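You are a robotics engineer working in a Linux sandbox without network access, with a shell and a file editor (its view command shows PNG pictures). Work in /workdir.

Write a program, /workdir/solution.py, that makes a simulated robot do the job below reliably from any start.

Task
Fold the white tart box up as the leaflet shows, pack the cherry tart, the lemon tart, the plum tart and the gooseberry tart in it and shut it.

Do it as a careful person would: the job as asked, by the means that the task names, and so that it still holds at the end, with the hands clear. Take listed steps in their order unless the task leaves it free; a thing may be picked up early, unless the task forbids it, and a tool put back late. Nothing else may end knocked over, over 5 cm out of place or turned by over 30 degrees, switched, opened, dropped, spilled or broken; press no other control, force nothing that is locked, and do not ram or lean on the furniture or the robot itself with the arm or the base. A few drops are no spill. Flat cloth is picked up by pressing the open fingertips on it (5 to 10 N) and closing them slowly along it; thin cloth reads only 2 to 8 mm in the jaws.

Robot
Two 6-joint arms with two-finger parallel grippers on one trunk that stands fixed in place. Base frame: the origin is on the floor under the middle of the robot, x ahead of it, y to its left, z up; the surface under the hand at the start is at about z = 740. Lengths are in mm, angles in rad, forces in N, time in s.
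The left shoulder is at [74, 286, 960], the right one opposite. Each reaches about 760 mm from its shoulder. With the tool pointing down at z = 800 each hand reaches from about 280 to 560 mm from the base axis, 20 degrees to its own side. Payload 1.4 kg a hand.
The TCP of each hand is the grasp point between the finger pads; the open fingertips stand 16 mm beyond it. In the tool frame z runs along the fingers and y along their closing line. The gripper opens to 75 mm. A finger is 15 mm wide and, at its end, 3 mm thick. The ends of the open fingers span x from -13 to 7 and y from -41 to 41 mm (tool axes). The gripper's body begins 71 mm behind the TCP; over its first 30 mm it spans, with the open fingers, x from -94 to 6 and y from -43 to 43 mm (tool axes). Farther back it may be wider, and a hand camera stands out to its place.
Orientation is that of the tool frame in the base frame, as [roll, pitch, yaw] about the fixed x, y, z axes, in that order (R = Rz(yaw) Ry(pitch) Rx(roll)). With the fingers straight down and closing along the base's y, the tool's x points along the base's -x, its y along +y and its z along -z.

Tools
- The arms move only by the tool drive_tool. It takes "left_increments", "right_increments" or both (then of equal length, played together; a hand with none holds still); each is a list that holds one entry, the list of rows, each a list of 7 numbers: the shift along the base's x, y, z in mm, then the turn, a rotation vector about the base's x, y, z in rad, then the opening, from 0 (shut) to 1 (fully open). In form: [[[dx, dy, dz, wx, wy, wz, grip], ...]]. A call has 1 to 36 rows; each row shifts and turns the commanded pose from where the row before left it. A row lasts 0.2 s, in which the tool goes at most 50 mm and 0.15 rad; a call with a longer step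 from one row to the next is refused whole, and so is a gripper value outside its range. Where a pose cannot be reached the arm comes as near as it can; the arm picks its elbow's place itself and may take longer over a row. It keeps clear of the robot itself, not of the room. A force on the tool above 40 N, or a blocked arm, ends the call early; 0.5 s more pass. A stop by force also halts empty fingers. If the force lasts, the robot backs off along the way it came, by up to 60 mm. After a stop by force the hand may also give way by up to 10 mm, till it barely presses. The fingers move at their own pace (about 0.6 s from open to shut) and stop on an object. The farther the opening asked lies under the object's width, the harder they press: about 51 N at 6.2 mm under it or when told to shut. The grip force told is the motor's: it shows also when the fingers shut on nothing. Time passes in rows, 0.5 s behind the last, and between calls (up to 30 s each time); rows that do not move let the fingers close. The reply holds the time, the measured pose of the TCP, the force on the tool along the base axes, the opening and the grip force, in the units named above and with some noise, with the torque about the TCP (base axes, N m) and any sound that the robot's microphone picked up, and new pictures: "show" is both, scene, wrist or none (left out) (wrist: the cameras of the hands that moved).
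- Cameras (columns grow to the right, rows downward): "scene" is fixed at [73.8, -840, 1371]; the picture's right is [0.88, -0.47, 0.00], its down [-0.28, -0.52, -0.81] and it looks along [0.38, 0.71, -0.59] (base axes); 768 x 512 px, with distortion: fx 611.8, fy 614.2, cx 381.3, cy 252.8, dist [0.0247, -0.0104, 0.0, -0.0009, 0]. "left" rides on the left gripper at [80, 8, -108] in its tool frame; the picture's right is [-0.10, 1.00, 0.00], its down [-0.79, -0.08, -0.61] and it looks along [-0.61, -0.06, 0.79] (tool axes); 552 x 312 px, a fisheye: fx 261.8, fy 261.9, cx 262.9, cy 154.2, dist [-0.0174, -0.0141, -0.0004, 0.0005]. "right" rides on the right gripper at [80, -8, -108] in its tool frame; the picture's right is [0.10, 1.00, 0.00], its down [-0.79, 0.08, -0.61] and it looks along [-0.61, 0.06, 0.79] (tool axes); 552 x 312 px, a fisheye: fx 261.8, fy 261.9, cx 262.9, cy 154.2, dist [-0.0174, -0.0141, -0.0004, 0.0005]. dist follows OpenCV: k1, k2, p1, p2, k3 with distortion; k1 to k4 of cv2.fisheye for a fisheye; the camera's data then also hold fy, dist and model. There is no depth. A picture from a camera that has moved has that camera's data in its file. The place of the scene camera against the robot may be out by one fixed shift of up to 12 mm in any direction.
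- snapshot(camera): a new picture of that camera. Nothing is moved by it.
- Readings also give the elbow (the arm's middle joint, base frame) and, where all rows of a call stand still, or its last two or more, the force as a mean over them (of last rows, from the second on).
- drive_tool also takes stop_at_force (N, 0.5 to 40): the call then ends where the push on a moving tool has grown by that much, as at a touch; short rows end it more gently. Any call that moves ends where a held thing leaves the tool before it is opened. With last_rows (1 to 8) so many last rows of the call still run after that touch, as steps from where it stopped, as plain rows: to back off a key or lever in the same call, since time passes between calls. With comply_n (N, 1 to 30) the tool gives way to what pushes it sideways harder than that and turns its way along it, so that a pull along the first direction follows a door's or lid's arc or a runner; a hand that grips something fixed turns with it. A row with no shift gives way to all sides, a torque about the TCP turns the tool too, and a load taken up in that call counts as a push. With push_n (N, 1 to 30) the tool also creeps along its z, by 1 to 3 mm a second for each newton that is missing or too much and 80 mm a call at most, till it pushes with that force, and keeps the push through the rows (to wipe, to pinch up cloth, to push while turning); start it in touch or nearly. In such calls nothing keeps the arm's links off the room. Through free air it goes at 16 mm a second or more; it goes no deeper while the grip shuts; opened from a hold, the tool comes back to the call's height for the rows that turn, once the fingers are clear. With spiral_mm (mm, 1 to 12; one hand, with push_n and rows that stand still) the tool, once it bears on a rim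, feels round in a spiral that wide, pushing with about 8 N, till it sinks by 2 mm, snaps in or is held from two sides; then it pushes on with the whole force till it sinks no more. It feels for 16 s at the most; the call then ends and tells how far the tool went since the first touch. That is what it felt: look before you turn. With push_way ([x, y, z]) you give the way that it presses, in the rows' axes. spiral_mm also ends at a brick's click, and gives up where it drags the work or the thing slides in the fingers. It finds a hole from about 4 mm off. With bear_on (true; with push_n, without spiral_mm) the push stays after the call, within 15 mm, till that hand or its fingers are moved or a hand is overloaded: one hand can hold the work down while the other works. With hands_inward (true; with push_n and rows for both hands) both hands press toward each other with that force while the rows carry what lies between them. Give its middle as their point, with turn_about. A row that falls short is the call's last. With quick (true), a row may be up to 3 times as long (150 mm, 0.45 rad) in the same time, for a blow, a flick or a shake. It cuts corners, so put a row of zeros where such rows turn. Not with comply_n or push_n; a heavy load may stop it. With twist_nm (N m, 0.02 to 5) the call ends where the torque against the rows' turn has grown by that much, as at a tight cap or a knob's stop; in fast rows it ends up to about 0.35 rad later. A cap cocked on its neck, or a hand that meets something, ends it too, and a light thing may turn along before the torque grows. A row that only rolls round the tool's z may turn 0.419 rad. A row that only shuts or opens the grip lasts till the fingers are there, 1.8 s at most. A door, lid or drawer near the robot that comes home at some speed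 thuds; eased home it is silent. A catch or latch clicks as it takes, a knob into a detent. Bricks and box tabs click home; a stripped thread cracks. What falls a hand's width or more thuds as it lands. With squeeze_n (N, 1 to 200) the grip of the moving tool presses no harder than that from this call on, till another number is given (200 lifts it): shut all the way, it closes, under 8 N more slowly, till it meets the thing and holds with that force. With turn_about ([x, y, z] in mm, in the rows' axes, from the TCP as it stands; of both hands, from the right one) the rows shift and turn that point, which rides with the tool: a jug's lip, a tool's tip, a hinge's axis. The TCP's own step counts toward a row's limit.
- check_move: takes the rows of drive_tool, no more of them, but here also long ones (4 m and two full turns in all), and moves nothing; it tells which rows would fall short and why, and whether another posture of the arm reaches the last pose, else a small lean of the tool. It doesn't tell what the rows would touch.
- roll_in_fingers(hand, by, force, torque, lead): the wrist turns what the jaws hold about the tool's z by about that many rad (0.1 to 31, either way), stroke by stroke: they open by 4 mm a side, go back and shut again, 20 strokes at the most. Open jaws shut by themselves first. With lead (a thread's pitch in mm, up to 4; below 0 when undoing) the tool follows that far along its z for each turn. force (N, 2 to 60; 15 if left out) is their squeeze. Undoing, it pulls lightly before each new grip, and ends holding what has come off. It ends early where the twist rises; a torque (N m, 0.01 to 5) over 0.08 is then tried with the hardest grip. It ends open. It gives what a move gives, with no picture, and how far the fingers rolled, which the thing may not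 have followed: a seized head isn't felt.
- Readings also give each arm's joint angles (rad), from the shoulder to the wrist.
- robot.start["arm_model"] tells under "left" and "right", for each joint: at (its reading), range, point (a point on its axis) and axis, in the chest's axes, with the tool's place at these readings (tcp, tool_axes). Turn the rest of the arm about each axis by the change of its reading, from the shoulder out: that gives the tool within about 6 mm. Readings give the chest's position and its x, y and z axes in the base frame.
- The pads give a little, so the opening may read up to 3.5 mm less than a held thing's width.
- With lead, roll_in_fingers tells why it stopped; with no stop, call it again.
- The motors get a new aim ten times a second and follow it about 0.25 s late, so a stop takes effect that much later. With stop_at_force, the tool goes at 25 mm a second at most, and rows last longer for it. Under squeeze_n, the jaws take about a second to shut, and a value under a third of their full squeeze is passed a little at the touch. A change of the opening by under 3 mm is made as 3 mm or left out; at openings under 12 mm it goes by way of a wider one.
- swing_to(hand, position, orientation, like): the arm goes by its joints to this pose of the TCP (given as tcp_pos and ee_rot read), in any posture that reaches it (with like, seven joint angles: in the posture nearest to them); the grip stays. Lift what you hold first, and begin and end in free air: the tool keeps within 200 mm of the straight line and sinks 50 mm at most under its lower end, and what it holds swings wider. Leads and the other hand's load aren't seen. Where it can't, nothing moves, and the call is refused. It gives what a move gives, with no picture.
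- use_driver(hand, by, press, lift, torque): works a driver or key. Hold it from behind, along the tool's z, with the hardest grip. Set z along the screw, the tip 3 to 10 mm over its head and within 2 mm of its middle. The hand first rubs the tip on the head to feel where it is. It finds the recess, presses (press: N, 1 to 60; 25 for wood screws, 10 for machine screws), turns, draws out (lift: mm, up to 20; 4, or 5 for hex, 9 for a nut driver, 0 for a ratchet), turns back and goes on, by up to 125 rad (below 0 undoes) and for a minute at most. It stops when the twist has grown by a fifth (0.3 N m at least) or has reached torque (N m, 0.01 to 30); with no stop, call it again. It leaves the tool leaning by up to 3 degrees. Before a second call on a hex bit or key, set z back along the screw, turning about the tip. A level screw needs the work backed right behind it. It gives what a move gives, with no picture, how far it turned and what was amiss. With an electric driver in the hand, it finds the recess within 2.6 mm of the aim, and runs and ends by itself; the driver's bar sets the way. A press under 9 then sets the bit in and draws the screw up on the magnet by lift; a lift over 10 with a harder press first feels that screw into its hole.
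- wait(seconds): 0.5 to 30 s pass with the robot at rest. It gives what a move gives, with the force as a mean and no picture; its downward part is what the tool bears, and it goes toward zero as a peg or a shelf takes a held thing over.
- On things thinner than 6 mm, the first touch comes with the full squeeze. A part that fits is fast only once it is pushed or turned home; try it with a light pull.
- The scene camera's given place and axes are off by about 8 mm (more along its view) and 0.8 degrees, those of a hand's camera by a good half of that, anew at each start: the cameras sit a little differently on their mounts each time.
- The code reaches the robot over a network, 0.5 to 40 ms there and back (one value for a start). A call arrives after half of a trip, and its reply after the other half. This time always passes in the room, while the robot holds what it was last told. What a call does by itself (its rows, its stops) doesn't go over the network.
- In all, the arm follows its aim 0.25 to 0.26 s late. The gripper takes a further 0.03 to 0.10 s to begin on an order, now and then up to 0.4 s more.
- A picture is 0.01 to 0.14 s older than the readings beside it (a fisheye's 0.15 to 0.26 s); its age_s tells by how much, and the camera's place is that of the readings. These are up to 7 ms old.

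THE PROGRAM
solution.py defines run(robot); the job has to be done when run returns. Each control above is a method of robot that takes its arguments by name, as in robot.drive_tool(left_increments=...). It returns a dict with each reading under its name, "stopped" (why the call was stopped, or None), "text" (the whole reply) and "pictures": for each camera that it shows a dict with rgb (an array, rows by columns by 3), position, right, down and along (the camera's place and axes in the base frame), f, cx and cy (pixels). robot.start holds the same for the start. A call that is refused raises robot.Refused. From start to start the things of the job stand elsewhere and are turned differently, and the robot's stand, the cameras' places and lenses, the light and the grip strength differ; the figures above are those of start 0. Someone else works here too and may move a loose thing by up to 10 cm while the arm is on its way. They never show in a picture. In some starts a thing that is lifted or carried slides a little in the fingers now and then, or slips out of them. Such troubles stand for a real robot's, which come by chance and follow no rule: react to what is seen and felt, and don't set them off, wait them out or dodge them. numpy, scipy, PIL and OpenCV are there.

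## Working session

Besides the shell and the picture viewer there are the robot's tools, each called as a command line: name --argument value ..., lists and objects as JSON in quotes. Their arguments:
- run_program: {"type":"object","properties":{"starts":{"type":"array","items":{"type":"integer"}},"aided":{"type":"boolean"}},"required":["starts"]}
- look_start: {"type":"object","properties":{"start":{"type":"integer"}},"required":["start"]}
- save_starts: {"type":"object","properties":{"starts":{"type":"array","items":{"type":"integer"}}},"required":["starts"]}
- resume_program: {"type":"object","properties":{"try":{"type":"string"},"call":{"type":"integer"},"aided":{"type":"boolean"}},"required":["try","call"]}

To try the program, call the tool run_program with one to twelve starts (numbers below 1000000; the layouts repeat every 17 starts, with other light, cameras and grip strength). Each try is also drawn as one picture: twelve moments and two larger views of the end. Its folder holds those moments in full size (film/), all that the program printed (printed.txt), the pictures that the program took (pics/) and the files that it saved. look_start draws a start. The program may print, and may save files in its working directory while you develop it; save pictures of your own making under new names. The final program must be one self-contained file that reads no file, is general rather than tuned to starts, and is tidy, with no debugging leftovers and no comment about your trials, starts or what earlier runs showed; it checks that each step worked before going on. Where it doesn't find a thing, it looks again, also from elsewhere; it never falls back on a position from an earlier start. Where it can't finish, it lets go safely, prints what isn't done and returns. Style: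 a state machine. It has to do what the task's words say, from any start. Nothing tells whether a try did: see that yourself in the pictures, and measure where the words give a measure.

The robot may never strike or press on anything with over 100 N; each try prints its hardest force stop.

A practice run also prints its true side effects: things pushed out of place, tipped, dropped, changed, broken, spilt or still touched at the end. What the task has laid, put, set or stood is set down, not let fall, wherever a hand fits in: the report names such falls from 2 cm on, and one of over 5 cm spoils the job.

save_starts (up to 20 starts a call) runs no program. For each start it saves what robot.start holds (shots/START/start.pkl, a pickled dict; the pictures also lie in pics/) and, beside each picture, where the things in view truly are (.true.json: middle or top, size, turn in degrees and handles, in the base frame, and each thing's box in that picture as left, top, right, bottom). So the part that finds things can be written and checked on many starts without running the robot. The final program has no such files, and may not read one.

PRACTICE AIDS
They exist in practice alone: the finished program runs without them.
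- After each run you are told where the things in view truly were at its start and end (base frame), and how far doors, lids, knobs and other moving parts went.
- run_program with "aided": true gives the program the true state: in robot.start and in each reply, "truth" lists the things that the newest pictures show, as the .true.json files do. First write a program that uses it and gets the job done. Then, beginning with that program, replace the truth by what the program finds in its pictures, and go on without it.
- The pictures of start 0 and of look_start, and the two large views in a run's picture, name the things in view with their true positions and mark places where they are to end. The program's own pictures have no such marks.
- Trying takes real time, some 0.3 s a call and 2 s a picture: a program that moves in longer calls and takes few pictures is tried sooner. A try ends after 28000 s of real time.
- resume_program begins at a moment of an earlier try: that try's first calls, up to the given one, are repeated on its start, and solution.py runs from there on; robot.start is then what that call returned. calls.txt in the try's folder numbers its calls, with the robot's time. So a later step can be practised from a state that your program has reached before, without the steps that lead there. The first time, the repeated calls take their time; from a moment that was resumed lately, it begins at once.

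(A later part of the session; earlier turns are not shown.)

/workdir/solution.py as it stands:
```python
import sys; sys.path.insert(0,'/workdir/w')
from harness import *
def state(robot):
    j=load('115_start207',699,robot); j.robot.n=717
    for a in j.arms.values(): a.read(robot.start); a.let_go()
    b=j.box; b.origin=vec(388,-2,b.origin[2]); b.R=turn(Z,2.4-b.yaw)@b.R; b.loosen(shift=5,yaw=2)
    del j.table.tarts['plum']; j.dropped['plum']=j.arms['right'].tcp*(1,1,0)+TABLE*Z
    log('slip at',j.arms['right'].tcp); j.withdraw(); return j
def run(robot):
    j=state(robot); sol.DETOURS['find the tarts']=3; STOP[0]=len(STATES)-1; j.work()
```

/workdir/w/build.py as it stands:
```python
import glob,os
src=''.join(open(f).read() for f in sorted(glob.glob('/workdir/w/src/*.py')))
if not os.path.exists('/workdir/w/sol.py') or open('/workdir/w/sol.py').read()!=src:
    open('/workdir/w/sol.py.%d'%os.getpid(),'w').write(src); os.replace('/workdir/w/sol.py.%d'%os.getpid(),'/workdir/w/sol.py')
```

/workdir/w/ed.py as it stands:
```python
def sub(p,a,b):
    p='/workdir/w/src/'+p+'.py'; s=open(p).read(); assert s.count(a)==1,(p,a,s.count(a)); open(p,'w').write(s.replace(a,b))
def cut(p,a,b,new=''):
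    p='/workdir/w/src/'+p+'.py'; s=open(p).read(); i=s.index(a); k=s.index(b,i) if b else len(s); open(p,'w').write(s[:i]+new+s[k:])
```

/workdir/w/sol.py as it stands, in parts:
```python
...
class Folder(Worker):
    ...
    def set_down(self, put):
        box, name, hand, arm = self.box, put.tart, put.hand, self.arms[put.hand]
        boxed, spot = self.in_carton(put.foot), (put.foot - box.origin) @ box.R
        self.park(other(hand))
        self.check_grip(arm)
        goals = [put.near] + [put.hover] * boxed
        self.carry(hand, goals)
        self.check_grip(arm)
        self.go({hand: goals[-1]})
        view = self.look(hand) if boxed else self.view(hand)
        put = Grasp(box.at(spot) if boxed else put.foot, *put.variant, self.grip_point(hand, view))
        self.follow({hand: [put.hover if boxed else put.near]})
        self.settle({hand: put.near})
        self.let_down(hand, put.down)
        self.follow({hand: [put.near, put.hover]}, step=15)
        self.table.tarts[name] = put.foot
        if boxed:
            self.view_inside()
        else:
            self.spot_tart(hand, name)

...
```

```bash
cd /workdir/w; export OMP_NUM_THREADS=1 OPENBLAS_NUM_THREADS=1; pkill -f dry2.py; python - <<'E'
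from ed import *
sub('f_steps','goals = [put.near] + [put.hover] * boxed','goals = [put.near, put.hover] if boxed else [put.near]')
E
python build.py; cat ../runs/117_start207/log.txt | tail -30; (nohup python dry2.py 0 3 5 7 9 11 13 15 > d1.txt 2>&1 &)
```

```text
slip at [ 556.8 -100.2  852.6]
#719 t1517 find the tarts
    #726 l q0.61 (387 -14 y1) d(+1 +14 +2.0) fr=89/87 ri=86/85 in=93/100! ba=43/46 li=12/12 fl=?/45 NS=89/90 NFE=?/89 NBE=90/88 NW=?/89 FS=89/89 FFE=?/95 FBE=90/91 FW=89/93
    #726 count_packed  c(318 288)d(-8 +14) L(415 27)d(+0 +14)in(28 26 z12) G(354 23)d(+1 +13)in(-34 24 z12)
    #764 find_tarts  c(315 288)d(-11 +14) p~(627 -33)d(+4 +20) tilt180 L(415 27)d(+0 +14)in(28 26 z12) G(354 23)d(+1 +13)in(-34 24 z12)
#764 t1574 pack the tarts
    room 17 (cherry,left,-28,5,75) (cherry,left,48,5,64)
    #768 spot_tart  p~(627 -33)d(+4 +20) tilt180 c(318 286)d(-8 +12) L(415 27)d(+0 +14)in(28 26 z12) G(354 23)d(+1 +13)in(-34 24 z12)
    #773 spot_tart  p~(627 -33)d(+4 +20) tilt180 c(318 287)d(-8 +13) L(415 27)d(+0 +14)in(28 26 z12) G(354 23)d(+1 +13)in(-34 24 z12)
```

resume_program --try "114_start207" --call 717 --aided true

```text
start 207: the program ran to its end; ended at 1912 s after 263 calls; force stops 0; side effects: none; picture: runs/118_start207/film.png
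truly, at the start (base frame, mm): white tart box middle [397.0, -11.0, 741.0], turned 150.0 degrees; cherry tart middle [326.0, 274.0, 750.0], turned 111.0 degrees; white tart box inside top [396.0, -13.0, 743.0], turned 150.0 degrees; lemon tart middle [484.0, 353.0, 750.0], turned 47.0 degrees; plum tart middle [375.0, -460.0, 750.0], turned 68.0 degrees; gooseberry tart middle [444.0, -302.0, 750.0], turned -10.0 degrees; white tart box right front ear middle [361.0, 140.0, 741.0], turned to -0.0 degrees (shut 90.0, open 0.0); white tart box right side middle [304.0, 43.0, 741.0], turned to 0.0 degrees (shut 90.0, open 0.0); white tart box front wall middle [454.0, 86.0, 741.0], turned to -0.0 degrees (shut 90.0, open 0.0); white tart box wall top middle [468.0, 111.0, 741.0], turned to -0.0 degrees (shut 90.0, open 0.0); white tart box back wall middle [340.0, -108.0, 741.0], turned to -0.0 degrees (shut 90.0, open 0.0); white tart box inner wall middle [483.0, 135.0, 741.0], turned to -0.0 degrees (shut 90.0, open 0.0); white tart box lid middle [285.0, -200.0, 741.0], turned to 0.0 degrees (shut 90.0, open 0.0); white tart box right back ear middle [248.0, -53.0, 741.0], turned to 0.0 degrees (shut 90.0, open 0.0); white tart box right lid wing middle [200.0, -154.0, 741.0], turned to 0.0 degrees (shut 90.0, open 0.0); white tart box left back ear middle [432.0, -162.0, 741.0], turned to 0.0 degrees (shut 90.0, open 0.0)
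truly, at the end (base frame, mm): white tart box middle [387.0, -12.0, 741.0], turned -179.0 degrees; cherry tart middle [353.0, -55.0, 753.0], turned -172.0 degrees; white tart box inside top [387.0, -14.0, 743.0], turned -179.0 degrees; lemon tart middle [415.0, 13.0, 753.0], turned -110.0 degrees; plum tart middle [419.0, -52.0, 753.0], turned -14.0 degrees; gooseberry tart middle [353.0, 10.0, 753.0], turned -40.0 degrees; white tart box lid flap middle [391.0, -220.0, 931.0], turned to 54.9 degrees (shut 90.0, open 0.0); white tart box right lid wing middle [312.0, -169.0, 858.0], turned to 85.7 degrees (shut 90.0, open 0.0); white tart box lid middle [391.0, -181.0, 844.0], turned to 12.4 degrees (shut 90.0, open 0.0); white tart box left lid wing middle [468.0, -165.0, 858.0], turned to 88.7 degrees (shut 90.0, open 0.0); white tart box wall top middle [385.0, 72.0, 793.0], turned to 86.4 degrees (shut 90.0, open 0.0); white tart box right back ear middle [335.0, -96.0, 767.0], turned to 90.0 degrees (shut 90.0, open 0.0); white tart box back wall middle [389.0, -117.0, 759.0], turned to 43.4 degrees (shut 90.0, open 0.0); white tart box front wall middle [385.0, 75.0, 767.0], turned to 89.4 degrees (shut 90.0, open 0.0); white tart box inner wall middle [385.0, 68.0, 768.0], turned to 92.8 degrees (shut 90.0, open 0.0); white tart box left back ear middle [442.0, -94.0, 767.0], turned to 90.4 degrees (shut 90.0, open 0.0)
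truly, parts that move: white tart box right front ear turns from 90 (shut) to 0 (open) degrees: -0 at the start, -0 to 89.6 on the way, 89.6 at the end; white tart box right side turns from 90 (shut) to 0 (open) degrees: 0 at the start, 0 to 89 on the way, 89 at the end; white tart box front wall turns from 90 (shut) to 0 (open) degrees: -0 at the start, -0 to 89.4 on the way, 89.4 at the end; white tart box wall top turns from 90 (shut) to 0 (open) degrees: -0 at the start, -0 to 86.4 on the way, 86.4 at the end; white tart box back wall turns from 90 (shut) to 0 (open) degrees: -0 at the start, -0 to 43.4 on the way, 43.4 at the end; white tart box inner wall turns from 90 (shut) to 0 (open) degrees: -0 at the start, -0 to 92.8 on the way, 92.8 at the end; white tart box lid turns from 90 (shut) to 0 (open) degrees: 0 at the start, 0 to 12.4 on the way, 12.4 at the end; white tart box right back ear turns from 90 (shut) to 0 (open) degrees: 0 at the start, 0 to 90 on the way, 90 at the end
Stopped: dev stop. Not done: shut the lid.
```

```bash
cd /workdir/w; cat ../runs/118_start207/log.txt | cut -c1-220; grep -E "!call|NO PLAN|UPSET|Stopped|Error|dry done|NO ROUTE" d1.txt
```

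```text
slip at [ 556.8 -100.2  852.6]
#719 t1517 find the tarts
    #726 l q0.60 (387 -14 y1) d(+1 +14 +1.7) fr=89/87 ri=86/85 in=93/100! ba=43/46 li=12/12 fl=?/45 NS=89/90 NFE=?/89 NBE=90/88 NW=?/89 FS=89/89 FFE=?/95 FBE=90/91 FW=89/93
    #726 count_packed  c(318 288)d(-8 +14) L(415 27)d(-0 +14)in(28 26 z12) G(353 23)d(+0 +13)in(-34 24 z12)
    #764 find_tarts  c(315 288)d(-11 +14) p~(627 -28)d(+4 +25) tilt180 L(415 27)d(-0 +14)in(28 26 z12) G(353 23)d(+0 +13)in(-34 24 z12)
#764 t1574 pack the tarts
    room 16 (cherry,left,-28,5,75) (cherry,left,48,5,64)
    #768 spot_tart  p~(627 -28)d(+4 +25) tilt180 c(320 288)d(-6 +14) L(415 27)d(-0 +14)in(28 26 z12) G(353 23)d(+0 +13)in(-34 24 z12)
    #773 spot_tart  p~(627 -28)d(+4 +25) tilt180 c(319 287)d(-7 +13) L(415 27)d(-0 +14)in(28 26 z12) G(353 23)d(+0 +13)in(-34 24 z12)
    carry (-55 290 48) (-0 150 48) (-0 150 96) (-33 -38 96)
    #783 l q0.79 (387 -14 y1) d(+1 +12 +1.9) in=93/100! fl=55/44! NW=86/90
    grip [-3.  0.  0.] w46.7
    #799 l q0.55 (387 -14 y1) d(+1 +13 +2.0) in=93/100! fl=55/44!
    #799 count_packed  p~(627 -28)d(+4 +25) tilt180 C(355 -43)d(+2 +12)in(-35 -41 z12) L(415 26)d(-0 +13)in(28 26 z12) G(353 22)d(+0 +12)in(-34 24 z12)
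#799 t1620 pack the tarts
    room 18 (plum,right,51,40,75) (plum,right,-20,40,75)
    #806 spot_tart  p~(629 -26)d(+6 +27) tilt180 C(355 -43)d(+2 +12)in(-35 -41 z12) L(415 26)d(-0 +13)in(28 26 z12) G(353 22)d(+0 +12)in(-34 24 z12)
    carry NO ROUTE
    grip [-3.  0.  0.] w45.8
    #832 spot_tart  p~(403 -427)d(+25 +7) tilt180 C(355 -43)d(+2 +12)in(-35 -41 z12) L(415 26)d(-0 +13)in(28 26 z12) G(353 22)d(+0 +12)in(-34 24 z12)
#832 t1697 pack the tarts
    #836 spot_tart  p~(393 -425)d(+15 +9) tilt180 C(355 -43)d(+2 +12)in(-35 -41 z12) L(415 26)d(-0 +13)in(28 26 z12) G(353 22)d(+0 +12)in(-34 24 z12)
    #840 spot_tart  p~(395 -424)d(+17 +10) tilt180 C(355 -43)d(+2 +12)in(-35 -41 z12) L(415 26)d(-0 +13)in(28 26 z12) G(353 22)d(+0 +12)in(-34 24 z12)
    #846 >> stopped in row 3 (right hand): the held thing left the tool; the commanded pose is now the measured one 
    UPSET in check_grip < let_down < turn_over < pack
#855 t1736 find the tarts
    #862 l q0.59 (387 -14 y1) d(+1 +13 +1.9) in=93/102!
    #862 count_packed  C(355 -44)d(+2 +11)in(-35 -41 z12) L(415 26)d(-0 +13)in(28 26 z12) G(353 22)d(+0 +12)in(-34 24 z12)
    #900 find_tarts  p~(392 -426)d(+14 +8) tilt180 C(355 -44)d(+2 +11)in(-35 -41 z12) L(415 26)d(-0 +13)in(28 26 z12) G(353 22)d(+0 +12)in(-34 24 z12)
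#900 t1790 pack the tarts
    #904 spot_tart  p~(392 -426)d(+14 +8) tilt180 C(355 -44)d(+2 +11)in(-35 -41 z12) L(415 26)d(-0 +13)in(28 26 z12) G(353 22)d(+0 +12)in(-34 24 z12)
    #906 spot_tart  p~(393 -425)d(+15 +9) tilt180 C(355 -44)d(+2 +11)in(-35 -41 z12) L(415 26)d(-0 +13)in(28 26 z12) G(353 22)d(+0 +12)in(-34 24 z12)
#918 t1815 find the tarts
    #925 l q0.59 (387 -14 y1) d(+1 +13 +1.9) in=93/103!
    #925 count_packed  C(355 -44)d(+2 +11)in(-35 -41 z12) L(415 26)d(-0 +13)in(28 26 z12) G(353 22)d(+0 +12)in(-34 24 z12)
    #938 find_tarts  p(360 -472)d(+16 +8) C(355 -44)d(+2 +11)in(-35 -41 z12) L(415 26)d(-0 +13)in(28 26 z12) G(353 22)d(+0 +12)in(-34 24 z12)
#938 t1845 pack the tarts
    room 20 (plum,right,-30,5,75) (plum,right,138,5,64)
    #942 spot_tart  p(362 -474)d(+18 +6) C(355 -44)d(+2 +11)in(-35 -41 z12) L(415 26)d(-0 +13)in(28 26 z12) G(353 22)d(+0 +12)in(-34 24 z12)
    #945 spot_tart  p(362 -473)d(+18 +7) C(355 -44)d(+2 +11)in(-35 -41 z12) L(415 26)d(-0 +13)in(28 26 z12) G(353 22)d(+0 +12)in(-34 24 z12)
    carry (-49 -470 48) (190 -251 49) (191 -93 49) (143 -77 96) (33 -38 96)
    #956 r q0.56 (387 -14 y1) d(+2 +13 +2.1) FFE=90/96
    grip [-3.  0.  0.] w46.4
    #975 l q0.57 (387 -14 y1) d(+2 +13 +2.1) in=93/103! FFE=90/96
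    #975 count_packed  C(356 -44)d(+3 +11)in(-35 -41 z12) L(416 27)d(+1 +14)in(28 26 z12) P(422 -38)d(+3 +14)in(31 -39 z12) G(354 22)d(+1 +12)in(-34 24 z12)
0 dry done 658 calls 4909 rows 17 s
3 dry done 666 calls 4895 rows 18 s
5 dry done 682 calls 5035 rows 22 s
7 dry done 669 calls 4908 rows 21 s
9 dry done 669 calls 4903 rows 22 s
11 dry done 653 calls 4900 rows 68 s
13 dry done 644 calls 4772 rows 21 s
15 dry done 643 calls 4781 rows 38 s
```

View /workdir/runs/118_start207/film.png

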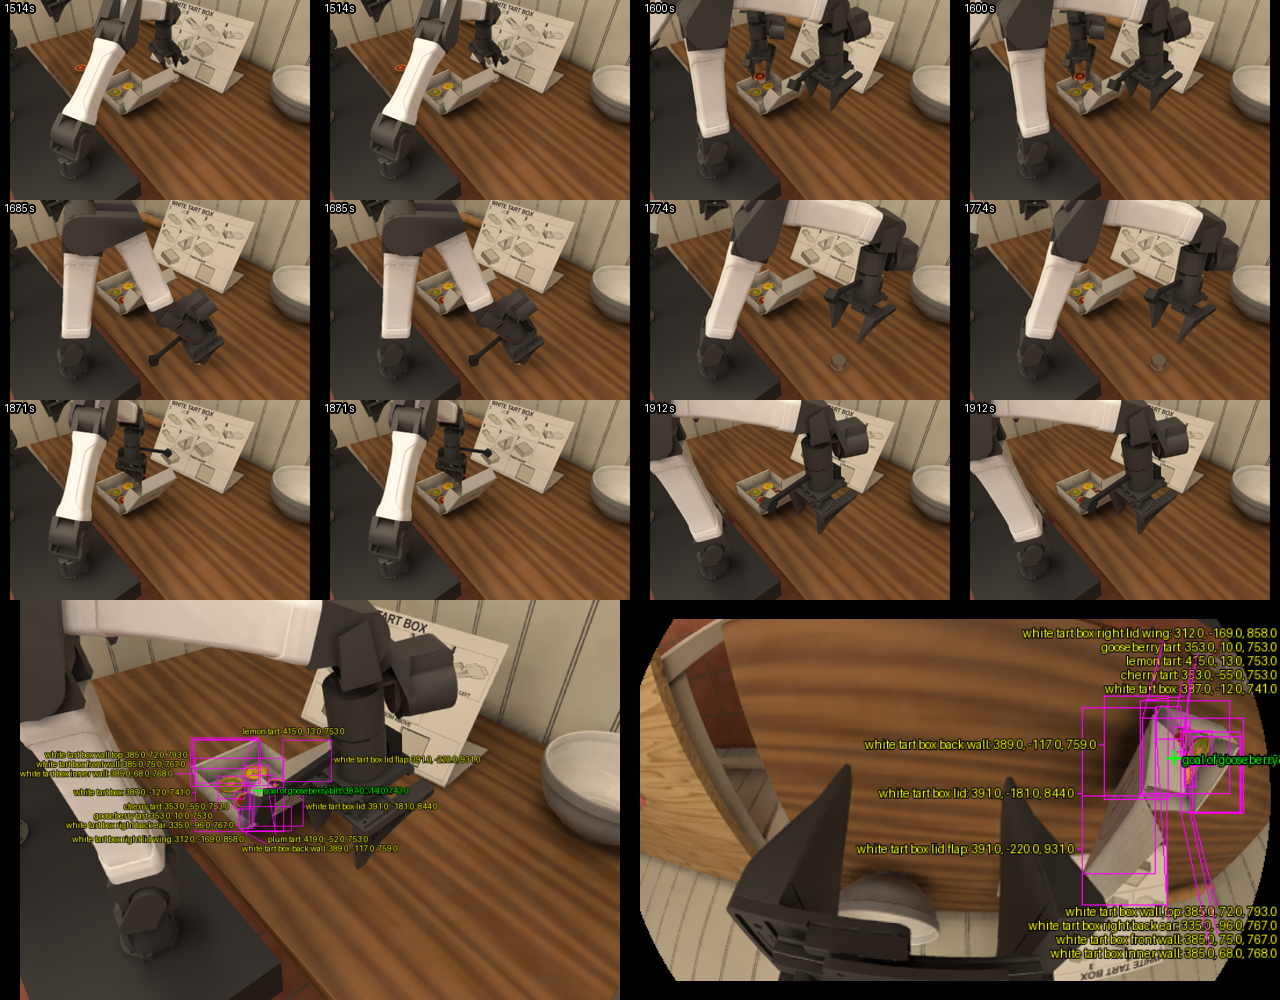

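```bash
cd /workdir/w; cp -r src src_old10; cat devrun.py; cp devrun.py ../solution.py
```

```text
import sys; sys.path.insert(0,'/workdir/w')
from harness import *
def run(robot):
    j=fresh(robot); j.work(); finish(j)
```

run_program --starts '[210,211,212,213,214,215,216,217,218,219,220,221]' --aided true

```text
start 210: the program ran to its end; ended at 1852 s after 872 calls; force stops 0; side effects: none; picture: runs/119_start210/film.png
truly, at the start (base frame, mm): white tart box middle [347.0, 43.0, 741.0], turned 174.0 degrees; cherry tart middle [350.0, 306.0, 750.0], turned 8.0 degrees; white tart box inside top [347.0, 41.0, 743.0], turned 174.0 degrees; lemon tart middle [481.0, 314.0, 750.0], turned -10.0 degrees; plum tart middle [283.0, -355.0, 750.0], turned 31.0 degrees; gooseberry tart middle [434.0, -400.0, 750.0], turned -162.0 degrees; white tart box front wall middle [358.0, 155.0, 741.0], turned to -0.0 degrees (shut 90.0, open 0.0); white tart box right front ear middle [252.0, 166.0, 741.0], turned to -0.0 degrees (shut 90.0, open 0.0); white tart box wall top middle [361.0, 184.0, 741.0], turned to -0.0 degrees (shut 90.0, open 0.0); white tart box right side middle [241.0, 54.0, 741.0], turned to -0.0 degrees (shut 90.0, open 0.0); white tart box inner wall middle [364.0, 212.0, 741.0], turned to -0.0 degrees (shut 90.0, open 0.0); white tart box lid middle [325.0, -175.0, 741.0], turned to 0.0 degrees (shut 90.0, open 0.0); white tart box left front ear middle [465.0, 144.0, 741.0], turned to -0.0 degrees (shut 90.0, open 0.0); white tart box right lid wing middle [229.0, -169.0, 741.0], turned to 0.0 degrees (shut 90.0, open 0.0); white tart box left side middle [454.0, 32.0, 741.0], turned to -0.0 degrees (shut 90.0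, open 0.0); white tart box back wall middle [336.0, -69.0, 741.0], turned to -0.0 degrees (shut 90.0, open 0.0)
truly, at the end (base frame, mm): white tart box middle [365.0, 2.0, 741.0], turned 179.0 degrees; white tart box wall top middle [367.0, 86.0, 793.0], turned to 84.8 degrees (shut 90.0, open 0.0); white tart box front wall middle [367.0, 89.0, 767.0], turned to 89.5 degrees (shut 90.0, open 0.0); white tart box inner wall middle [367.0, 82.0, 768.0], turned to 94.4 degrees (shut 90.0, open 0.0); white tart box lid flap middle [367.0, 77.0, 771.0], turned to 86.9 degrees (shut 90.0, open 0.0); white tart box back wall middle [363.0, -86.0, 767.0], turned to 87.5 degrees (shut 90.0, open 0.0); white tart box right side middle [283.0, 4.0, 767.0], turned to 89.3 degrees (shut 90.0, open 0.0); white tart box right lid wing middle [287.0, 0.0, 772.0], turned to 87.9 degrees (shut 90.0, open 0.0); white tart box lid middle [365.0, -5.0, 792.0], turned to 92.8 degrees (shut 90.0, open 0.0)
truly, parts that move: white tart box front wall turns from 90 (shut) to 0 (open) degrees: -0 at the start, -0.9 to 91.4 on the way, 89.5 at the end; white tart box right front ear turns from 90 (shut) to 0 (open) degrees: -0 at the start, -2.9 to 152.1 on the way, 89.6 at the end; white tart box wall top turns from 90 (shut) to 0 (open) degrees: -0 at the start, -1 to 86.7 on the way, 84.8 at the end; white tart box right side turns from 90 (shut) to 0 (open) degrees: -0 at the start, -0 to 135.9 on the way, 89.3 at the end; white tart box inner wall turns from 90 (shut) to 0 (open) degrees: -0 at the start, -0 to 149.3 on the way, 94.4 at the end; white tart box lid turns from 90 (shut) to 0 (open) degrees: 0 at the start, -8.5 to 92.8 on the way, 92.8 at the end; white tart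 box left front ear turns from 90 (shut) to 0 (open) degrees: -0 at the start, -3.7 to 151.1 on the way, 89.6 at the end; white tart box right lid wing turns from 90 (shut) to 0 (open) degrees: 0 at the start, 0 to 141 on the way, 87.9 at the end
The box is folded, packed and shut.

start 211: the program ran to its end; ended at 1857 s after 888 calls; force stops 0; side effects: none; picture: runs/119_start211/film.png
truly, at the start (base frame, mm): white tart box middle [479.0, 126.0, 741.0], turned -168.0 degrees; cherry tart middle [382.0, 395.0, 750.0], turned 69.0 degrees; white tart box inside top [479.0, 124.0, 743.0], turned -168.0 degrees; lemon tart middle [607.0, 351.0, 750.0], turned 92.0 degrees; plum tart middle [403.0, -309.0, 750.0], turned 112.0 degrees; gooseberry tart middle [491.0, -374.0, 750.0], turned 157.0 degrees; white tart box right front ear middle [352.0, 215.0, 741.0], turned to -0.0 degrees (shut 90.0, open 0.0); white tart box right side middle [374.0, 104.0, 741.0], turned to -0.0 degrees (shut 90.0, open 0.0); white tart box front wall middle [457.0, 236.0, 741.0], turned to -0.0 degrees (shut 90.0, open 0.0); white tart box wall top middle [451.0, 264.0, 741.0], turned to -0.0 degrees (shut 90.0, open 0.0); white tart box inner wall middle [445.0, 292.0, 741.0], turned to -0.0 degrees (shut 90.0, open 0.0); white tart box right back ear middle [397.0, -5.0, 741.0], turned to 0.0 degrees (shut 90.0, open 0.0); white tart box left front ear middle [561.0, 258.0, 741.0], turned to -0.0 degrees (shut 90.0, open 0.0); white tart box back wall middle [502.0, 16.0, 741.0], turned to -0.0 degrees (shut 90.0, open 0.0); white tart box right lid wing middle [429.0, -112.0, 741.0], turned to 0.0 degrees (shut 90.0, open 0.0); white tart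 box left side middle [584.0, 147.0, 741.0], turned to -0.0 degrees (shut 90.0, open 0.0)
truly, at the end (base frame, mm): white tart box middle [376.0, 15.0, 741.0], turned -173.0 degrees; white tart box wall top middle [366.0, 98.0, 793.0], turned to 87.7 degrees (shut 90.0, open 0.0); white tart box front wall middle [365.0, 101.0, 767.0], turned to 89.4 degrees (shut 90.0, open 0.0); white tart box inner wall middle [366.0, 94.0, 768.0], turned to 91.5 degrees (shut 90.0, open 0.0); white tart box lid flap middle [367.0, 89.0, 772.0], turned to 87.2 degrees (shut 90.0, open 0.0); white tart box right back ear middle [332.0, -75.0, 767.0], turned to 89.5 degrees (shut 90.0, open 0.0); white tart box back wall middle [386.0, -73.0, 767.0], turned to 87.5 degrees (shut 90.0, open 0.0); white tart box lid middle [376.0, 7.0, 793.0], turned to 92.4 degrees (shut 90.0, open 0.0); white tart box right side middle [294.0, 5.0, 767.0], turned to 89.3 degrees (shut 90.0, open 0.0); white tart box right lid wing middle [299.0, 2.0, 773.0], turned to 88.9 degrees (shut 90.0, open 0.0)
truly, parts that move: white tart box right front ear turns from 90 (shut) to 0 (open) degrees: -0 at the start, -2 to 152 on the way, 89.6 at the end; white tart box right side turns from 90 (shut) to 0 (open) degrees: -0 at the start, -0 to 135.4 on the way, 89.3 at the end; white tart box front wall turns from 90 (shut) to 0 (open) degrees: -0 at the start, -1.3 to 90.6 on the way, 89.4 at the end; white tart box wall top turns from 90 (shut) to 0 (open) degrees: -0 at the start, -0.6 to 89.5 on the way, 87.7 at the end; white tart box inner wall turns from 90 (shut) to 0 (open) degrees: -0 at the start, -0 to 137.5 on the way, 91.5 at the end; white tart box right back ear turns from 90 (shut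) to 0 (open) degrees: 0 at the start, -2 to 151.9 on the way, 89.5 at the end; white tart box left front ear turns from 90 (shut) to 0 (open) degrees: -0 at the start, -3.9 to 151.7 on the way, 89.6 at the end; white tart box back wall turns from 90 (shut) to 0 (open) degrees: -0 at the start, -0.7 to 90.5 on the way, 87.5 at the end
The box is folded, packed and shut.

start 212: the program ran to its end; ended at 1738 s after 832 calls; force stops 0; side effects: none; picture: runs/119_start212/film.png
truly, at the start (base frame, mm): white tart box middle [358.0, -24.0, 741.0], turned 150.0 degrees; cherry tart middle [227.0, 286.0, 750.0], turned 148.0 degrees; white tart box inside top [357.0, -25.0, 743.0], turned 150.0 degrees; lemon tart middle [513.0, 181.0, 750.0], turned -129.0 degrees; plum tart middle [320.0, -409.0, 750.0], turned -8.0 degrees; gooseberry tart middle [402.0, -350.0, 750.0], turned -74.0 degrees; white tart box right front ear middle [322.0, 127.0, 741.0], turned to -0.0 degrees (shut 90.0, open 0.0); white tart box left back ear middle [395.0, -174.0, 741.0], turned to 0.0 degrees (shut 90.0, open 0.0); white tart box left lid wing middle [330.0, -265.0, 741.0], turned to 0.0 degrees (shut 90.0, open 0.0); white tart box back wall middle [302.0, -121.0, 741.0], turned to -0.0 degrees (shut 90.0, open 0.0); white tart box lid middle [248.0, -214.0, 741.0], turned to 0.0 degrees (shut 90.0, open 0.0); white tart box right side middle [265.0, 30.0, 741.0], turned to -0.0 degrees (shut 90.0, open 0.0); white tart box front wall middle [414.0, 73.0, 741.0], turned to -0.0 degrees (shut 90.0, open 0.0); white tart box wall top middle [429.0, 98.0, 741.0], turned to -0.0 degrees (shut 90.0, open 0.0); white tart box inner wall middle [443.0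, 123.0, 741.0], turned to -0.0 degrees (shut 90.0, open 0.0); white tart box left side middle [451.0, -78.0, 741.0], turned to -0.0 degrees (shut 90.0, open 0.0)
truly, at the end (base frame, mm): white tart box middle [369.0, -1.0, 741.0], turned 179.0 degrees; cherry tart middle [189.0, 242.0, 750.0], turned 148.0 degrees; white tart box inside top [369.0, -3.0, 743.0], turned 179.0 degrees; lemon tart middle [402.0, 25.0, 753.0], turned 146.0 degrees; plum tart middle [333.0, -42.0, 753.0], turned 60.0 degrees; gooseberry tart middle [335.0, 25.0, 753.0], turned -87.0 degrees; white tart box lid flap middle [365.0, -212.0, 933.0], turned to 41.2 degrees (shut 90.0, open 0.0); white tart box right lid wing middle [287.0, -154.0, 858.0], turned to 84.1 degrees (shut 90.0, open 0.0); white tart box lid middle [366.0, -170.0, 845.0], turned to 13.2 degrees (shut 90.0, open 0.0); white tart box wall top middle [370.0, 82.0, 793.0], turned to 88.1 degrees (shut 90.0, open 0.0); white tart box front wall middle [370.0, 86.0, 767.0], turned to 89.4 degrees (shut 90.0, open 0.0); white tart box inner wall middle [370.0, 79.0, 768.0], turned to 91.0 degrees (shut 90.0, open 0.0); white tart box back wall middle [367.0, -106.0, 759.0], turned to 43.4 degrees (shut 90.0, open 0.0); white tart box right back ear middle [314.0, -83.0, 767.0], turned to 90.2 degrees (shut 90.0, open 0.0); white tart box left back ear middle [421.0, -85.0, 767.0], turned to 90.3 degrees (shut 90.0, open 0.0); white tart box right side middle [287.0, 0.0, 767.0], turned to 89.1 degrees (shut 90.0, open 0.0)
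truly, parts that move: white tart box right front ear turns from 90 (shut) to 0 (open) degrees: -0 at the start, -2.5 to 152.1 on the way, 89.6 at the end; white tart box left back ear turns from 90 (shut) to 0 (open) degrees: 0 at the start, -3.9 to 151.6 on the way, 90.3 at the end; white tart box left lid wing turns from 90 (shut) to 0 (open) degrees: 0 at the start, -0.1 to 148.6 on the way, 82.5 at the end; white tart box back wall turns from 90 (shut) to 0 (open) degrees: -0 at the start, -0.6 to 43.4 on the way, 43.4 at the end; white tart box lid turns from 90 (shut) to 0 (open) degrees: 0 at the start, -2.9 to 29.4 on the way, 13.2 at the end; white tart box right side turns from 90 (shut) to 0 (open) degrees: -0 at the start, -0 to 135.7 on the way, 89.1 at the end; white tart box front wall turns from 90 (shut) to 0 (open) degrees: -0 at the start, -0.5 to 90.6 on the way, 89.4 at the end; white tart box wall top turns from 90 (shut) to 0 (open) degrees: -0 at the start, -0.1 to 89.9 on the way, 88.1 at the end
Stopped: could not pack the tarts. Not done: pack the tarts, shut the lid.

start 213: the program ran to its end; ended at 2040 s after 1001 calls; force stops 0; side effects: none; picture: runs/119_start213/film.png
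truly, at the start (base frame, mm): white tart box middle [417.0, 9.0, 741.0], turned -163.0 degrees; cherry tart middle [307.0, 273.0, 750.0], turned 173.0 degrees; white tart box inside top [418.0, 8.0, 743.0], turned -163.0 degrees; lemon tart middle [459.0, 341.0, 750.0], turned -108.0 degrees; plum tart middle [340.0, -315.0, 750.0], turned 61.0 degrees; gooseberry tart middle [498.0, -465.0, 750.0], turned 66.0 degrees; white tart box right front ear middle [282.0, 85.0, 741.0], turned to -0.0 degrees (shut 90.0, open 0.0); white tart box right back ear middle [349.0, -129.0, 741.0], turned to 0.0 degrees (shut 90.0, open 0.0); white tart box right side middle [315.0, -23.0, 741.0], turned to -0.0 degrees (shut 90.0, open 0.0); white tart box front wall middle [384.0, 116.0, 741.0], turned to -0.0 degrees (shut 90.0, open 0.0); white tart box wall top middle [375.0, 144.0, 741.0], turned to -0.0 degrees (shut 90.0, open 0.0); white tart box right lid wing middle [391.0, -232.0, 741.0], turned to 0.0 degrees (shut 90.0, open 0.0); white tart box inner wall middle [367.0, 171.0, 741.0], turned to -0.0 degrees (shut 90.0, open 0.0); white tart box back wall middle [451.0, -98.0, 741.0], turned to -0.0 degrees (shut 90.0, open 0.0); white tart box lid middle [483.0, -200.0, 741.0], turned to 0.0 degrees (shut 90.0, open 0.0); white tart box left front ear middle [486.0, 148.0, 741.0], turned to -0.0 degrees (shut 90.0, open 0.0)
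truly, at the end (base frame, mm): white tart box middle [365.0, -2.0, 741.0], turned 178.0 degrees; white tart box wall top middle [367.0, 82.0, 793.0], turned to 89.9 degrees (shut 90.0, open 0.0); white tart box front wall middle [367.0, 85.0, 767.0], turned to 89.4 degrees (shut 90.0, open 0.0); white tart box lid flap middle [367.0, 73.0, 774.0], turned to 87.8 degrees (shut 90.0, open 0.0); white tart box right back ear middle [309.0, -84.0, 767.0], turned to 89.4 degrees (shut 90.0, open 0.0); white tart box back wall middle [362.0, -89.0, 767.0], turned to 87.4 degrees (shut 90.0, open 0.0); white tart box right side middle [283.0, 1.0, 767.0], turned to 89.2 degrees (shut 90.0, open 0.0); white tart box right lid wing middle [287.0, -3.0, 774.0], turned to 87.8 degrees (shut 90.0, open 0.0); white tart box lid middle [364.0, -9.0, 794.0], turned to 91.7 degrees (shut 90.0, open 0.0)
truly, parts that move: white tart box right front ear turns from 90 (shut) to 0 (open) degrees: -0 at the start, -0 to 151.9 on the way, 89.6 at the end; white tart box right back ear turns from 90 (shut) to 0 (open) degrees: 0 at the start, 0 to 151.4 on the way, 89.4 at the end; white tart box right side turns from 90 (shut) to 0 (open) degrees: -0 at the start, -0 to 132.8 on the way, 89.2 at the end; white tart box front wall turns from 90 (shut) to 0 (open) degrees: -0 at the start, -2 to 90.3 on the way, 89.4 at the end; white tart box wall top turns from 90 (shut) to 0 (open) degrees: -0 at the start, -0.1 to 113.6 on the way, 89.9 at the end; white tart box right lid wing turns from 90 (shut) to 0 (open) degrees: 0 at the start, 0 to 142.4 on the way, 87.8 at the end; white tart box inner wall turns from 90 (shut) to 0 (open) degrees: -0 at the start, -0 to 109.5 on the way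, 89.3 at the end; white tart box back wall turns from 90 (shut) to 0 (open) degrees: -0 at the start, -0.1 to 90.5 on the way, 87.4 at the end
The box is folded, packed and shut.

start 214: the program ran to its end; ended at 2039 s after 977 calls; force stops 0; side effects: none; picture: runs/119_start214/film.png
truly, at the start (base frame, mm): white tart box middle [470.0, -90.0, 741.0], turned -160.0 degrees; cherry tart middle [412.0, 238.0, 750.0], turned 17.0 degrees; white tart box inside top [470.0, -92.0, 743.0], turned -160.0 degrees; lemon tart middle [570.0, 330.0, 750.0], turned -44.0 degrees; plum tart middle [409.0, -449.0, 750.0], turned -56.0 degrees; gooseberry tart middle [722.0, -441.0, 750.0], turned -77.0 degrees; white tart box right front ear middle [331.0, -21.0, 741.0], turned to -0.0 degrees (shut 90.0, open 0.0); white tart box inner wall middle [412.0, 69.0, 741.0], turned to -0.0 degrees (shut 90.0, open 0.0); white tart box wall top middle [422.0, 43.0, 741.0], turned to -0.0 degrees (shut 90.0, open 0.0); white tart box front wall middle [431.0, 16.0, 741.0], turned to -0.0 degrees (shut 90.0, open 0.0); white tart box right side middle [369.0, -127.0, 741.0], turned to 0.0 degrees (shut 90.0, open 0.0); white tart box right back ear middle [407.0, -232.0, 741.0], turned to 0.0 degrees (shut 90.0, open 0.0); white tart box left front ear middle [532.0, 52.0, 741.0], turned to -0.0 degrees (shut 90.0, open 0.0); white tart box back wall middle [508.0, -196.0, 741.0], turned to -0.0 degrees (shut 90.0, open 0.0); white tart box right lid wing middle [454.0, -332.0, 741.0], turned to 0.0 degrees (shut 90.0, open 0.0); white tart box left side middle [570.0, -54.0, 741.0], turned to -0.0 degrees (shut 90.0, open 0.0)
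truly, at the end (base frame, mm): white tart box middle [416.0, -10.0, 741.0], turned 178.0 degrees; white tart box wall top middle [419.0, 74.0, 793.0], turned to 82.8 degrees (shut 90.0, open 0.0); white tart box front wall middle [419.0, 77.0, 767.0], turned to 89.5 degrees (shut 90.0, open 0.0); white tart box inner wall middle [419.0, 70.0, 768.0], turned to 96.3 degrees (shut 90.0, open 0.0); white tart box lid flap middle [419.0, 65.0, 770.0], turned to 86.9 degrees (shut 90.0, open 0.0); white tart box back wall middle [414.0, -97.0, 767.0], turned to 87.5 degrees (shut 90.0, open 0.0); white tart box right side middle [334.0, -7.0, 767.0], turned to 89.3 degrees (shut 90.0, open 0.0); white tart box right lid wing middle [338.0, -11.0, 772.0], turned to 87.9 degrees (shut 90.0, open 0.0); white tart box lid middle [416.0, -17.0, 792.0], turned to 92.8 degrees (shut 90.0, open 0.0)
truly, parts that move: white tart box right front ear turns from 90 (shut) to 0 (open) degrees: -0 at the start, -0.3 to 151.1 on the way, 89.6 at the end; white tart box inner wall turns from 90 (shut) to 0 (open) degrees: -0 at the start, -0.2 to 104.3 on the way, 96.3 at the end; white tart box wall top turns from 90 (shut) to 0 (open) degrees: -0 at the start, -0 to 119 on the way, 82.8 at the end; white tart box front wall turns from 90 (shut) to 0 (open) degrees: -0 at the start, -0.8 to 91.1 on the way, 89.5 at the end; white tart box right side turns from 90 (shut) to 0 (open) degrees: 0 at the start, 0 to 129.6 on the way, 89.3 at the end; white tart box right back ear turns from 90 (shut) to 0 (open) degrees: 0 at the start, -0.6 to 151.2 on the way, 89.6 at the end; white tart box left front ear turns from 90 (shut) to 0 (open) degrees: -0 at the start, -2 to 169 on the way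, 89.6 at the end; white tart box back wall turns from 90 (shut) to 0 (open) degrees: -0 at the start, -1.4 to 90.5 on the way, 87.5 at the end
The box is folded, packed and shut.

start 215: the program ran to its end; ended at 1853 s after 872 calls; force stops 0; side effects: gk tart3 broken; picture: runs/119_start215/film.png
truly, at the start (base frame, mm): white tart box middle [456.0, 37.0, 741.0], turned -177.0 degrees; cherry tart middle [392.0, 442.0, 750.0], turned 79.0 degrees; white tart box inside top [456.0, 35.0, 743.0], turned -177.0 degrees; lemon tart middle [623.0, 300.0, 750.0], turned -90.0 degrees; plum tart middle [535.0, -404.0, 750.0], turned -133.0 degrees; gooseberry tart middle [393.0, -406.0, 750.0], turned 123.0 degrees; white tart box right front ear middle [343.0, 143.0, 741.0], turned to -0.0 degrees (shut 90.0, open 0.0); white tart box right side middle [349.0, 31.0, 741.0], turned to 0.0 degrees (shut 90.0, open 0.0); white tart box front wall middle [450.0, 149.0, 741.0], turned to -0.0 degrees (shut 90.0, open 0.0); white tart box wall top middle [449.0, 178.0, 741.0], turned to -0.0 degrees (shut 90.0, open 0.0); white tart box inner wall middle [447.0, 206.0, 741.0], turned to -0.0 degrees (shut 90.0, open 0.0); white tart box right back ear middle [355.0, -81.0, 741.0], turned to 0.0 degrees (shut 90.0, open 0.0); white tart box right lid wing middle [372.0, -191.0, 741.0], turned to 0.0 degrees (shut 90.0, open 0.0); white tart box left front ear middle [557.0, 155.0, 741.0], turned to -0.0 degrees (shut 90.0, open 0.0); white tart box back wall middle [462.0, -75.0, 741.0], turned to -0.0 degrees (shut 90.0, open 0.0); white tart box left side middle [563.0, 43.0, 741.0], turned to -0.0 degrees (shut 90.0, open 0.0)
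truly, at the end (base frame, mm): white tart box middle [402.0, -2.0, 741.0], turned -177.0 degrees; white tart box wall top middle [397.0, 82.0, 793.0], turned to 88.9 degrees (shut 90.0, open 0.0); white tart box front wall middle [396.0, 85.0, 767.0], turned to 89.4 degrees (shut 90.0, open 0.0); white tart box inner wall middle [397.0, 78.0, 767.0], turned to 90.3 degrees (shut 90.0, open 0.0); white tart box lid flap middle [397.0, 73.0, 770.0], turned to 86.8 degrees (shut 90.0, open 0.0); white tart box back wall middle [407.0, -89.0, 767.0], turned to 87.5 degrees (shut 90.0, open 0.0); white tart box right lid wing middle [325.0, -11.0, 772.0], turned to 88.8 degrees (shut 90.0, open 0.0); white tart box right side middle [320.0, -7.0, 767.0], turned to 89.3 degrees (shut 90.0, open 0.0)
truly, parts that move: white tart box right front ear turns from 90 (shut) to 0 (open) degrees: -0 at the start, -0 to 151.6 on the way, 89.6 at the end; white tart box right side turns from 90 (shut) to 0 (open) degrees: 0 at the start, 0 to 133.9 on the way, 89.3 at the end; white tart box front wall turns from 90 (shut) to 0 (open) degrees: -0 at the start, -1.8 to 90.6 on the way, 89.4 at the end; white tart box wall top turns from 90 (shut) to 0 (open) degrees: -0 at the start, -1 to 90.8 on the way, 88.9 at the end; white tart box inner wall turns from 90 (shut) to 0 (open) degrees: -0 at the start, -0 to 144.4 on the way, 90.3 at the end; white tart box right back ear turns from 90 (shut) to 0 (open) degrees: 0 at the start, -0.2 to 151.9 on the way, 89.5 at the end; white tart box right lid wing turns from 90 (shut) to 0 (open) degrees: 0 at the start, 0 to 153.2 on the way, 88.8 at the end; white tart box left front ear turns from 90 (shut) to 0 (open) degrees: -0 at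 the start, -3.5 to 151.3 on the way, 89.6 at the end
The box is folded, packed and shut.

start 216: the program ran to its end; ended at 1923 s after 925 calls; force stops 0; side effects: none; picture: runs/119_start216/film.png
truly, at the start (base frame, mm): white tart box middle [521.0, 157.0, 741.0], turned -160.0 degrees; cherry tart middle [340.0, 308.0, 750.0], turned -178.0 degrees; white tart box inside top [521.0, 156.0, 743.0], turned -160.0 degrees; lemon tart middle [546.0, 456.0, 750.0], turned 28.0 degrees; plum tart middle [461.0, -209.0, 750.0], turned -110.0 degrees; gooseberry tart middle [603.0, -246.0, 750.0], turned -129.0 degrees; white tart box right front ear middle [381.0, 225.0, 741.0], turned to -0.0 degrees (shut 90.0, open 0.0); white tart box inner wall middle [462.0, 316.0, 741.0], turned to -0.0 degrees (shut 90.0, open 0.0); white tart box wall top middle [472.0, 289.0, 741.0], turned to -0.0 degrees (shut 90.0, open 0.0); white tart box front wall middle [482.0, 262.0, 741.0], turned to -0.0 degrees (shut 90.0, open 0.0); white tart box right side middle [420.0, 120.0, 741.0], turned to -0.0 degrees (shut 90.0, open 0.0); white tart box right back ear middle [459.0, 15.0, 741.0], turned to 0.0 degrees (shut 90.0, open 0.0); white tart box left front ear middle [582.0, 300.0, 741.0], turned to -0.0 degrees (shut 90.0, open 0.0); white tart box right lid wing middle [507.0, -85.0, 741.0], turned to 0.0 degrees (shut 90.0, open 0.0); white tart box left side middle [621.0, 194.0, 741.0], turned to -0.0 degrees (shut 90.0, open 0.0); white tart box back wall middle [560.0, 52.0, 741.0], turned to -0.0 degrees (shut 90.0, open 0.0)
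truly, at the end (base frame, mm): white tart box middle [392.0, 12.0, 741.0], turned 177.0 degrees; white tart box wall top middle [396.0, 96.0, 793.0], turned to 79.6 degrees (shut 90.0, open 0.0); white tart box front wall middle [396.0, 99.0, 767.0], turned to 89.5 degrees (shut 90.0, open 0.0); white tart box inner wall middle [395.0, 92.0, 769.0], turned to 99.4 degrees (shut 90.0, open 0.0); white tart box lid flap middle [395.0, 87.0, 774.0], turned to 87.8 degrees (shut 90.0, open 0.0); white tart box back wall middle [388.0, -76.0, 767.0], turned to 87.5 degrees (shut 90.0, open 0.0); white tart box right side middle [310.0, 16.0, 767.0], turned to 89.2 degrees (shut 90.0, open 0.0); white tart box right lid wing middle [314.0, 12.0, 774.0], turned to 87.8 degrees (shut 90.0, open 0.0); white tart box lid middle [391.0, 5.0, 794.0], turned to 91.8 degrees (shut 90.0, open 0.0)
truly, parts that move: white tart box right front ear turns from 90 (shut) to 0 (open) degrees: -0 at the start, -0 to 151.4 on the way, 89.6 at the end; white tart box inner wall turns from 90 (shut) to 0 (open) degrees: -0 at the start, -0 to 131.2 on the way, 99.4 at the end; white tart box wall top turns from 90 (shut) to 0 (open) degrees: -0 at the start, -0.4 to 81.4 on the way, 79.6 at the end; white tart box front wall turns from 90 (shut) to 0 (open) degrees: -0 at the start, -0.6 to 90.6 on the way, 89.5 at the end; white tart box right side turns from 90 (shut) to 0 (open) degrees: -0 at the start, -0 to 131.2 on the way, 89.2 at the end; white tart box right back ear turns from 90 (shut) to 0 (open) degrees: 0 at the start, -0.1 to 151.9 on the way, 89.4 at the end; white tart box left front ear turns from 90 (shut) to 0 (open) degrees: -0 at the start, -5.7 to 151.1 on the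 way, 89.6 at the end; white tart box right lid wing turns from 90 (shut) to 0 (open) degrees: 0 at the start, 0 to 145.9 on the way, 87.8 at the end
The box is folded, packed and shut.

start 217: the program ran to its end; ended at 1961 s after 877 calls; force stops 0; side effects: none; picture: runs/119_start217/film.png
truly, at the start (base frame, mm): white tart box middle [366.0, 30.0, 741.0], turned -178.0 degrees; cherry tart middle [486.0, 382.0, 750.0], turned -74.0 degrees; white tart box inside top [366.0, 28.0, 743.0], turned -178.0 degrees; lemon tart middle [306.0, 267.0, 750.0], turned 4.0 degrees; plum tart middle [325.0, -472.0, 750.0], turned -168.0 degrees; gooseberry tart middle [413.0, -368.0, 750.0], turned 69.0 degrees; white tart box front wall middle [362.0, 142.0, 741.0], turned to -0.0 degrees (shut 90.0, open 0.0); white tart box right front ear middle [255.0, 138.0, 741.0], turned to -0.0 degrees (shut 90.0, open 0.0); white tart box wall top middle [361.0, 171.0, 741.0], turned to -0.0 degrees (shut 90.0, open 0.0); white tart box right side middle [259.0, 26.0, 741.0], turned to -0.0 degrees (shut 90.0, open 0.0); white tart box inner wall middle [360.0, 199.0, 741.0], turned to -0.0 degrees (shut 90.0, open 0.0); white tart box right back ear middle [263.0, -86.0, 741.0], turned to 0.0 degrees (shut 90.0, open 0.0); white tart box right lid wing middle [277.0, -196.0, 741.0], turned to 0.0 degrees (shut 90.0, open 0.0); white tart box back wall middle [370.0, -83.0, 741.0], turned to -0.0 degrees (shut 90.0, open 0.0); white tart box left front ear middle [469.0, 146.0, 741.0], turned to -0.0 degrees (shut 90.0, open 0.0); white tart box lid middle [373.0, -189.0, 741.0], turned to 0.0 degrees (shut 90.0, open 0.0)
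truly, at the end (base frame, mm): white tart box middle [373.0, 39.0, 741.0], turned -179.0 degrees; white tart box wall top middle [372.0, 122.0, 793.0], turned to 88.0 degrees (shut 90.0, open 0.0); white tart box front wall middle [372.0, 126.0, 767.0], turned to 89.4 degrees (shut 90.0, open 0.0); white tart box inner wall middle [372.0, 118.0, 768.0], turned to 91.2 degrees (shut 90.0, open 0.0); white tart box lid flap middle [372.0, 114.0, 771.0], turned to 87.2 degrees (shut 90.0, open 0.0); white tart box back wall middle [375.0, -49.0, 767.0], turned to 87.5 degrees (shut 90.0, open 0.0); white tart box right side middle [291.0, 37.0, 767.0], turned to 89.3 degrees (shut 90.0, open 0.0); white tart box right lid wing middle [296.0, 34.0, 773.0], turned to 87.9 degrees (shut 90.0, open 0.0); white tart box lid middle [373.0, 32.0, 792.0], turned to 92.5 degrees (shut 90.0, open 0.0)
truly, parts that move: white tart box front wall turns from 90 (shut) to 0 (open) degrees: -0 at the start, -0.6 to 90.6 on the way, 89.4 at the end; white tart box right front ear turns from 90 (shut) to 0 (open) degrees: -0 at the start, -4.2 to 152.1 on the way, 89.6 at the end; white tart box wall top turns from 90 (shut) to 0 (open) degrees: -0 at the start, -1 to 89.8 on the way, 88 at the end; white tart box right side turns from 90 (shut) to 0 (open) degrees: -0 at the start, -0 to 136.6 on the way, 89.3 at the end; white tart box inner wall turns from 90 (shut) to 0 (open) degrees: -0 at the start, -0 to 137.4 on the way, 91.2 at the end; white tart box right back ear turns from 90 (shut) to 0 (open) degrees: 0 at the start, -4.2 to 151.3 on the way, 89.5 at the end; white tart box right lid wing turns from 90 (shut) to 0 (open) degrees: 0 at the start, 0 to 150.2 on the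 way, 87.9 at the end; white tart box back wall turns from 90 (shut) to 0 (open) degrees: -0 at the start, -2.5 to 90.5 on the way, 87.5 at the end
The box is folded, packed and shut.

start 218: the program ran to its end; ended at 1910 s after 883 calls; force stops 0; side effects: none; picture: runs/119_start218/film.png
truly, at the start (base frame, mm): white tart box middle [415.0, 48.0, 741.0], turned 170.0 degrees; cherry tart middle [440.0, 441.0, 750.0], turned 147.0 degrees; white tart box inside top [414.0, 47.0, 743.0], turned 170.0 degrees; lemon tart middle [543.0, 373.0, 750.0], turned -117.0 degrees; plum tart middle [332.0, -360.0, 750.0], turned -134.0 degrees; gooseberry tart middle [640.0, -308.0, 750.0], turned 64.0 degrees; white tart box right front ear middle [330.0, 178.0, 741.0], turned to -0.0 degrees (shut 90.0, open 0.0); white tart box right lid wing middle [279.0, -153.0, 741.0], turned to 0.0 degrees (shut 90.0, open 0.0); white tart box right back ear middle [289.0, -42.0, 741.0], turned to 0.0 degrees (shut 90.0, open 0.0); white tart box front wall middle [435.0, 159.0, 741.0], turned to -0.0 degrees (shut 90.0, open 0.0); white tart box lid middle [375.0, -167.0, 741.0], turned to 0.0 degrees (shut 90.0, open 0.0); white tart box wall top middle [440.0, 187.0, 741.0], turned to -0.0 degrees (shut 90.0, open 0.0); white tart box back wall middle [394.0, -62.0, 741.0], turned to -0.0 degrees (shut 90.0, open 0.0); white tart box inner wall middle [445.0, 215.0, 741.0], turned to -0.0 degrees (shut 90.0, open 0.0); white tart box right side middle [309.0, 68.0, 741.0], turned to -0.0 degrees (shut 90.0, open 0.0); white tart box lid flap middle [356.0, -268.0, 741.0], turned to 0.0 degrees (shut 90.0, open 0.0)
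truly, at the end (base frame, mm): white tart box middle [386.0, 9.0, 741.0], turned -177.0 degrees; white tart box wall top middle [382.0, 92.0, 793.0], turned to 86.8 degrees (shut 90.0, open 0.0); white tart box front wall middle [382.0, 96.0, 767.0], turned to 89.4 degrees (shut 90.0, open 0.0); white tart box inner wall middle [382.0, 88.0, 768.0], turned to 92.4 degrees (shut 90.0, open 0.0); white tart box lid flap middle [382.0, 84.0, 772.0], turned to 87.4 degrees (shut 90.0, open 0.0); white tart box back wall middle [391.0, -79.0, 767.0], turned to 87.5 degrees (shut 90.0, open 0.0); white tart box right lid wing middle [309.0, 1.0, 773.0], turned to 87.8 degrees (shut 90.0, open 0.0); white tart box lid middle [387.0, 2.0, 793.0], turned to 92.3 degrees (shut 90.0, open 0.0); white tart box right side middle [305.0, 5.0, 767.0], turned to 89.2 degrees (shut 90.0, open 0.0)
truly, parts that move: white tart box right front ear turns from 90 (shut) to 0 (open) degrees: -0 at the start, -0 to 152.1 on the way, 89.6 at the end; white tart box right lid wing turns from 90 (shut) to 0 (open) degrees: 0 at the start, 0 to 147.4 on the way, 87.8 at the end; white tart box right back ear turns from 90 (shut) to 0 (open) degrees: 0 at the start, 0 to 152.4 on the way, 89.5 at the end; white tart box front wall turns from 90 (shut) to 0 (open) degrees: -0 at the start, -1.2 to 90.6 on the way, 89.4 at the end; white tart box lid turns from 90 (shut) to 0 (open) degrees: 0 at the start, -5.7 to 92.3 on the way, 92.3 at the end; white tart box wall top turns from 90 (shut) to 0 (open) degrees: -0 at the start, -0.1 to 88.6 on the way, 86.8 at the end; white tart box back wall turns from 90 (shut) to 0 (open) degrees: -0 at the start, -0.3 to 90.5 on the way, 87.5 at the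 end; white tart box inner wall turns from 90 (shut) to 0 (open) degrees: -0 at the start, -0 to 141.6 on the way, 92.4 at the end
The box is folded, packed and shut.

start 219: the program ran to its end; ended at 1721 s after 813 calls; force stops 0; side effects: none; picture: runs/119_start219/film.png
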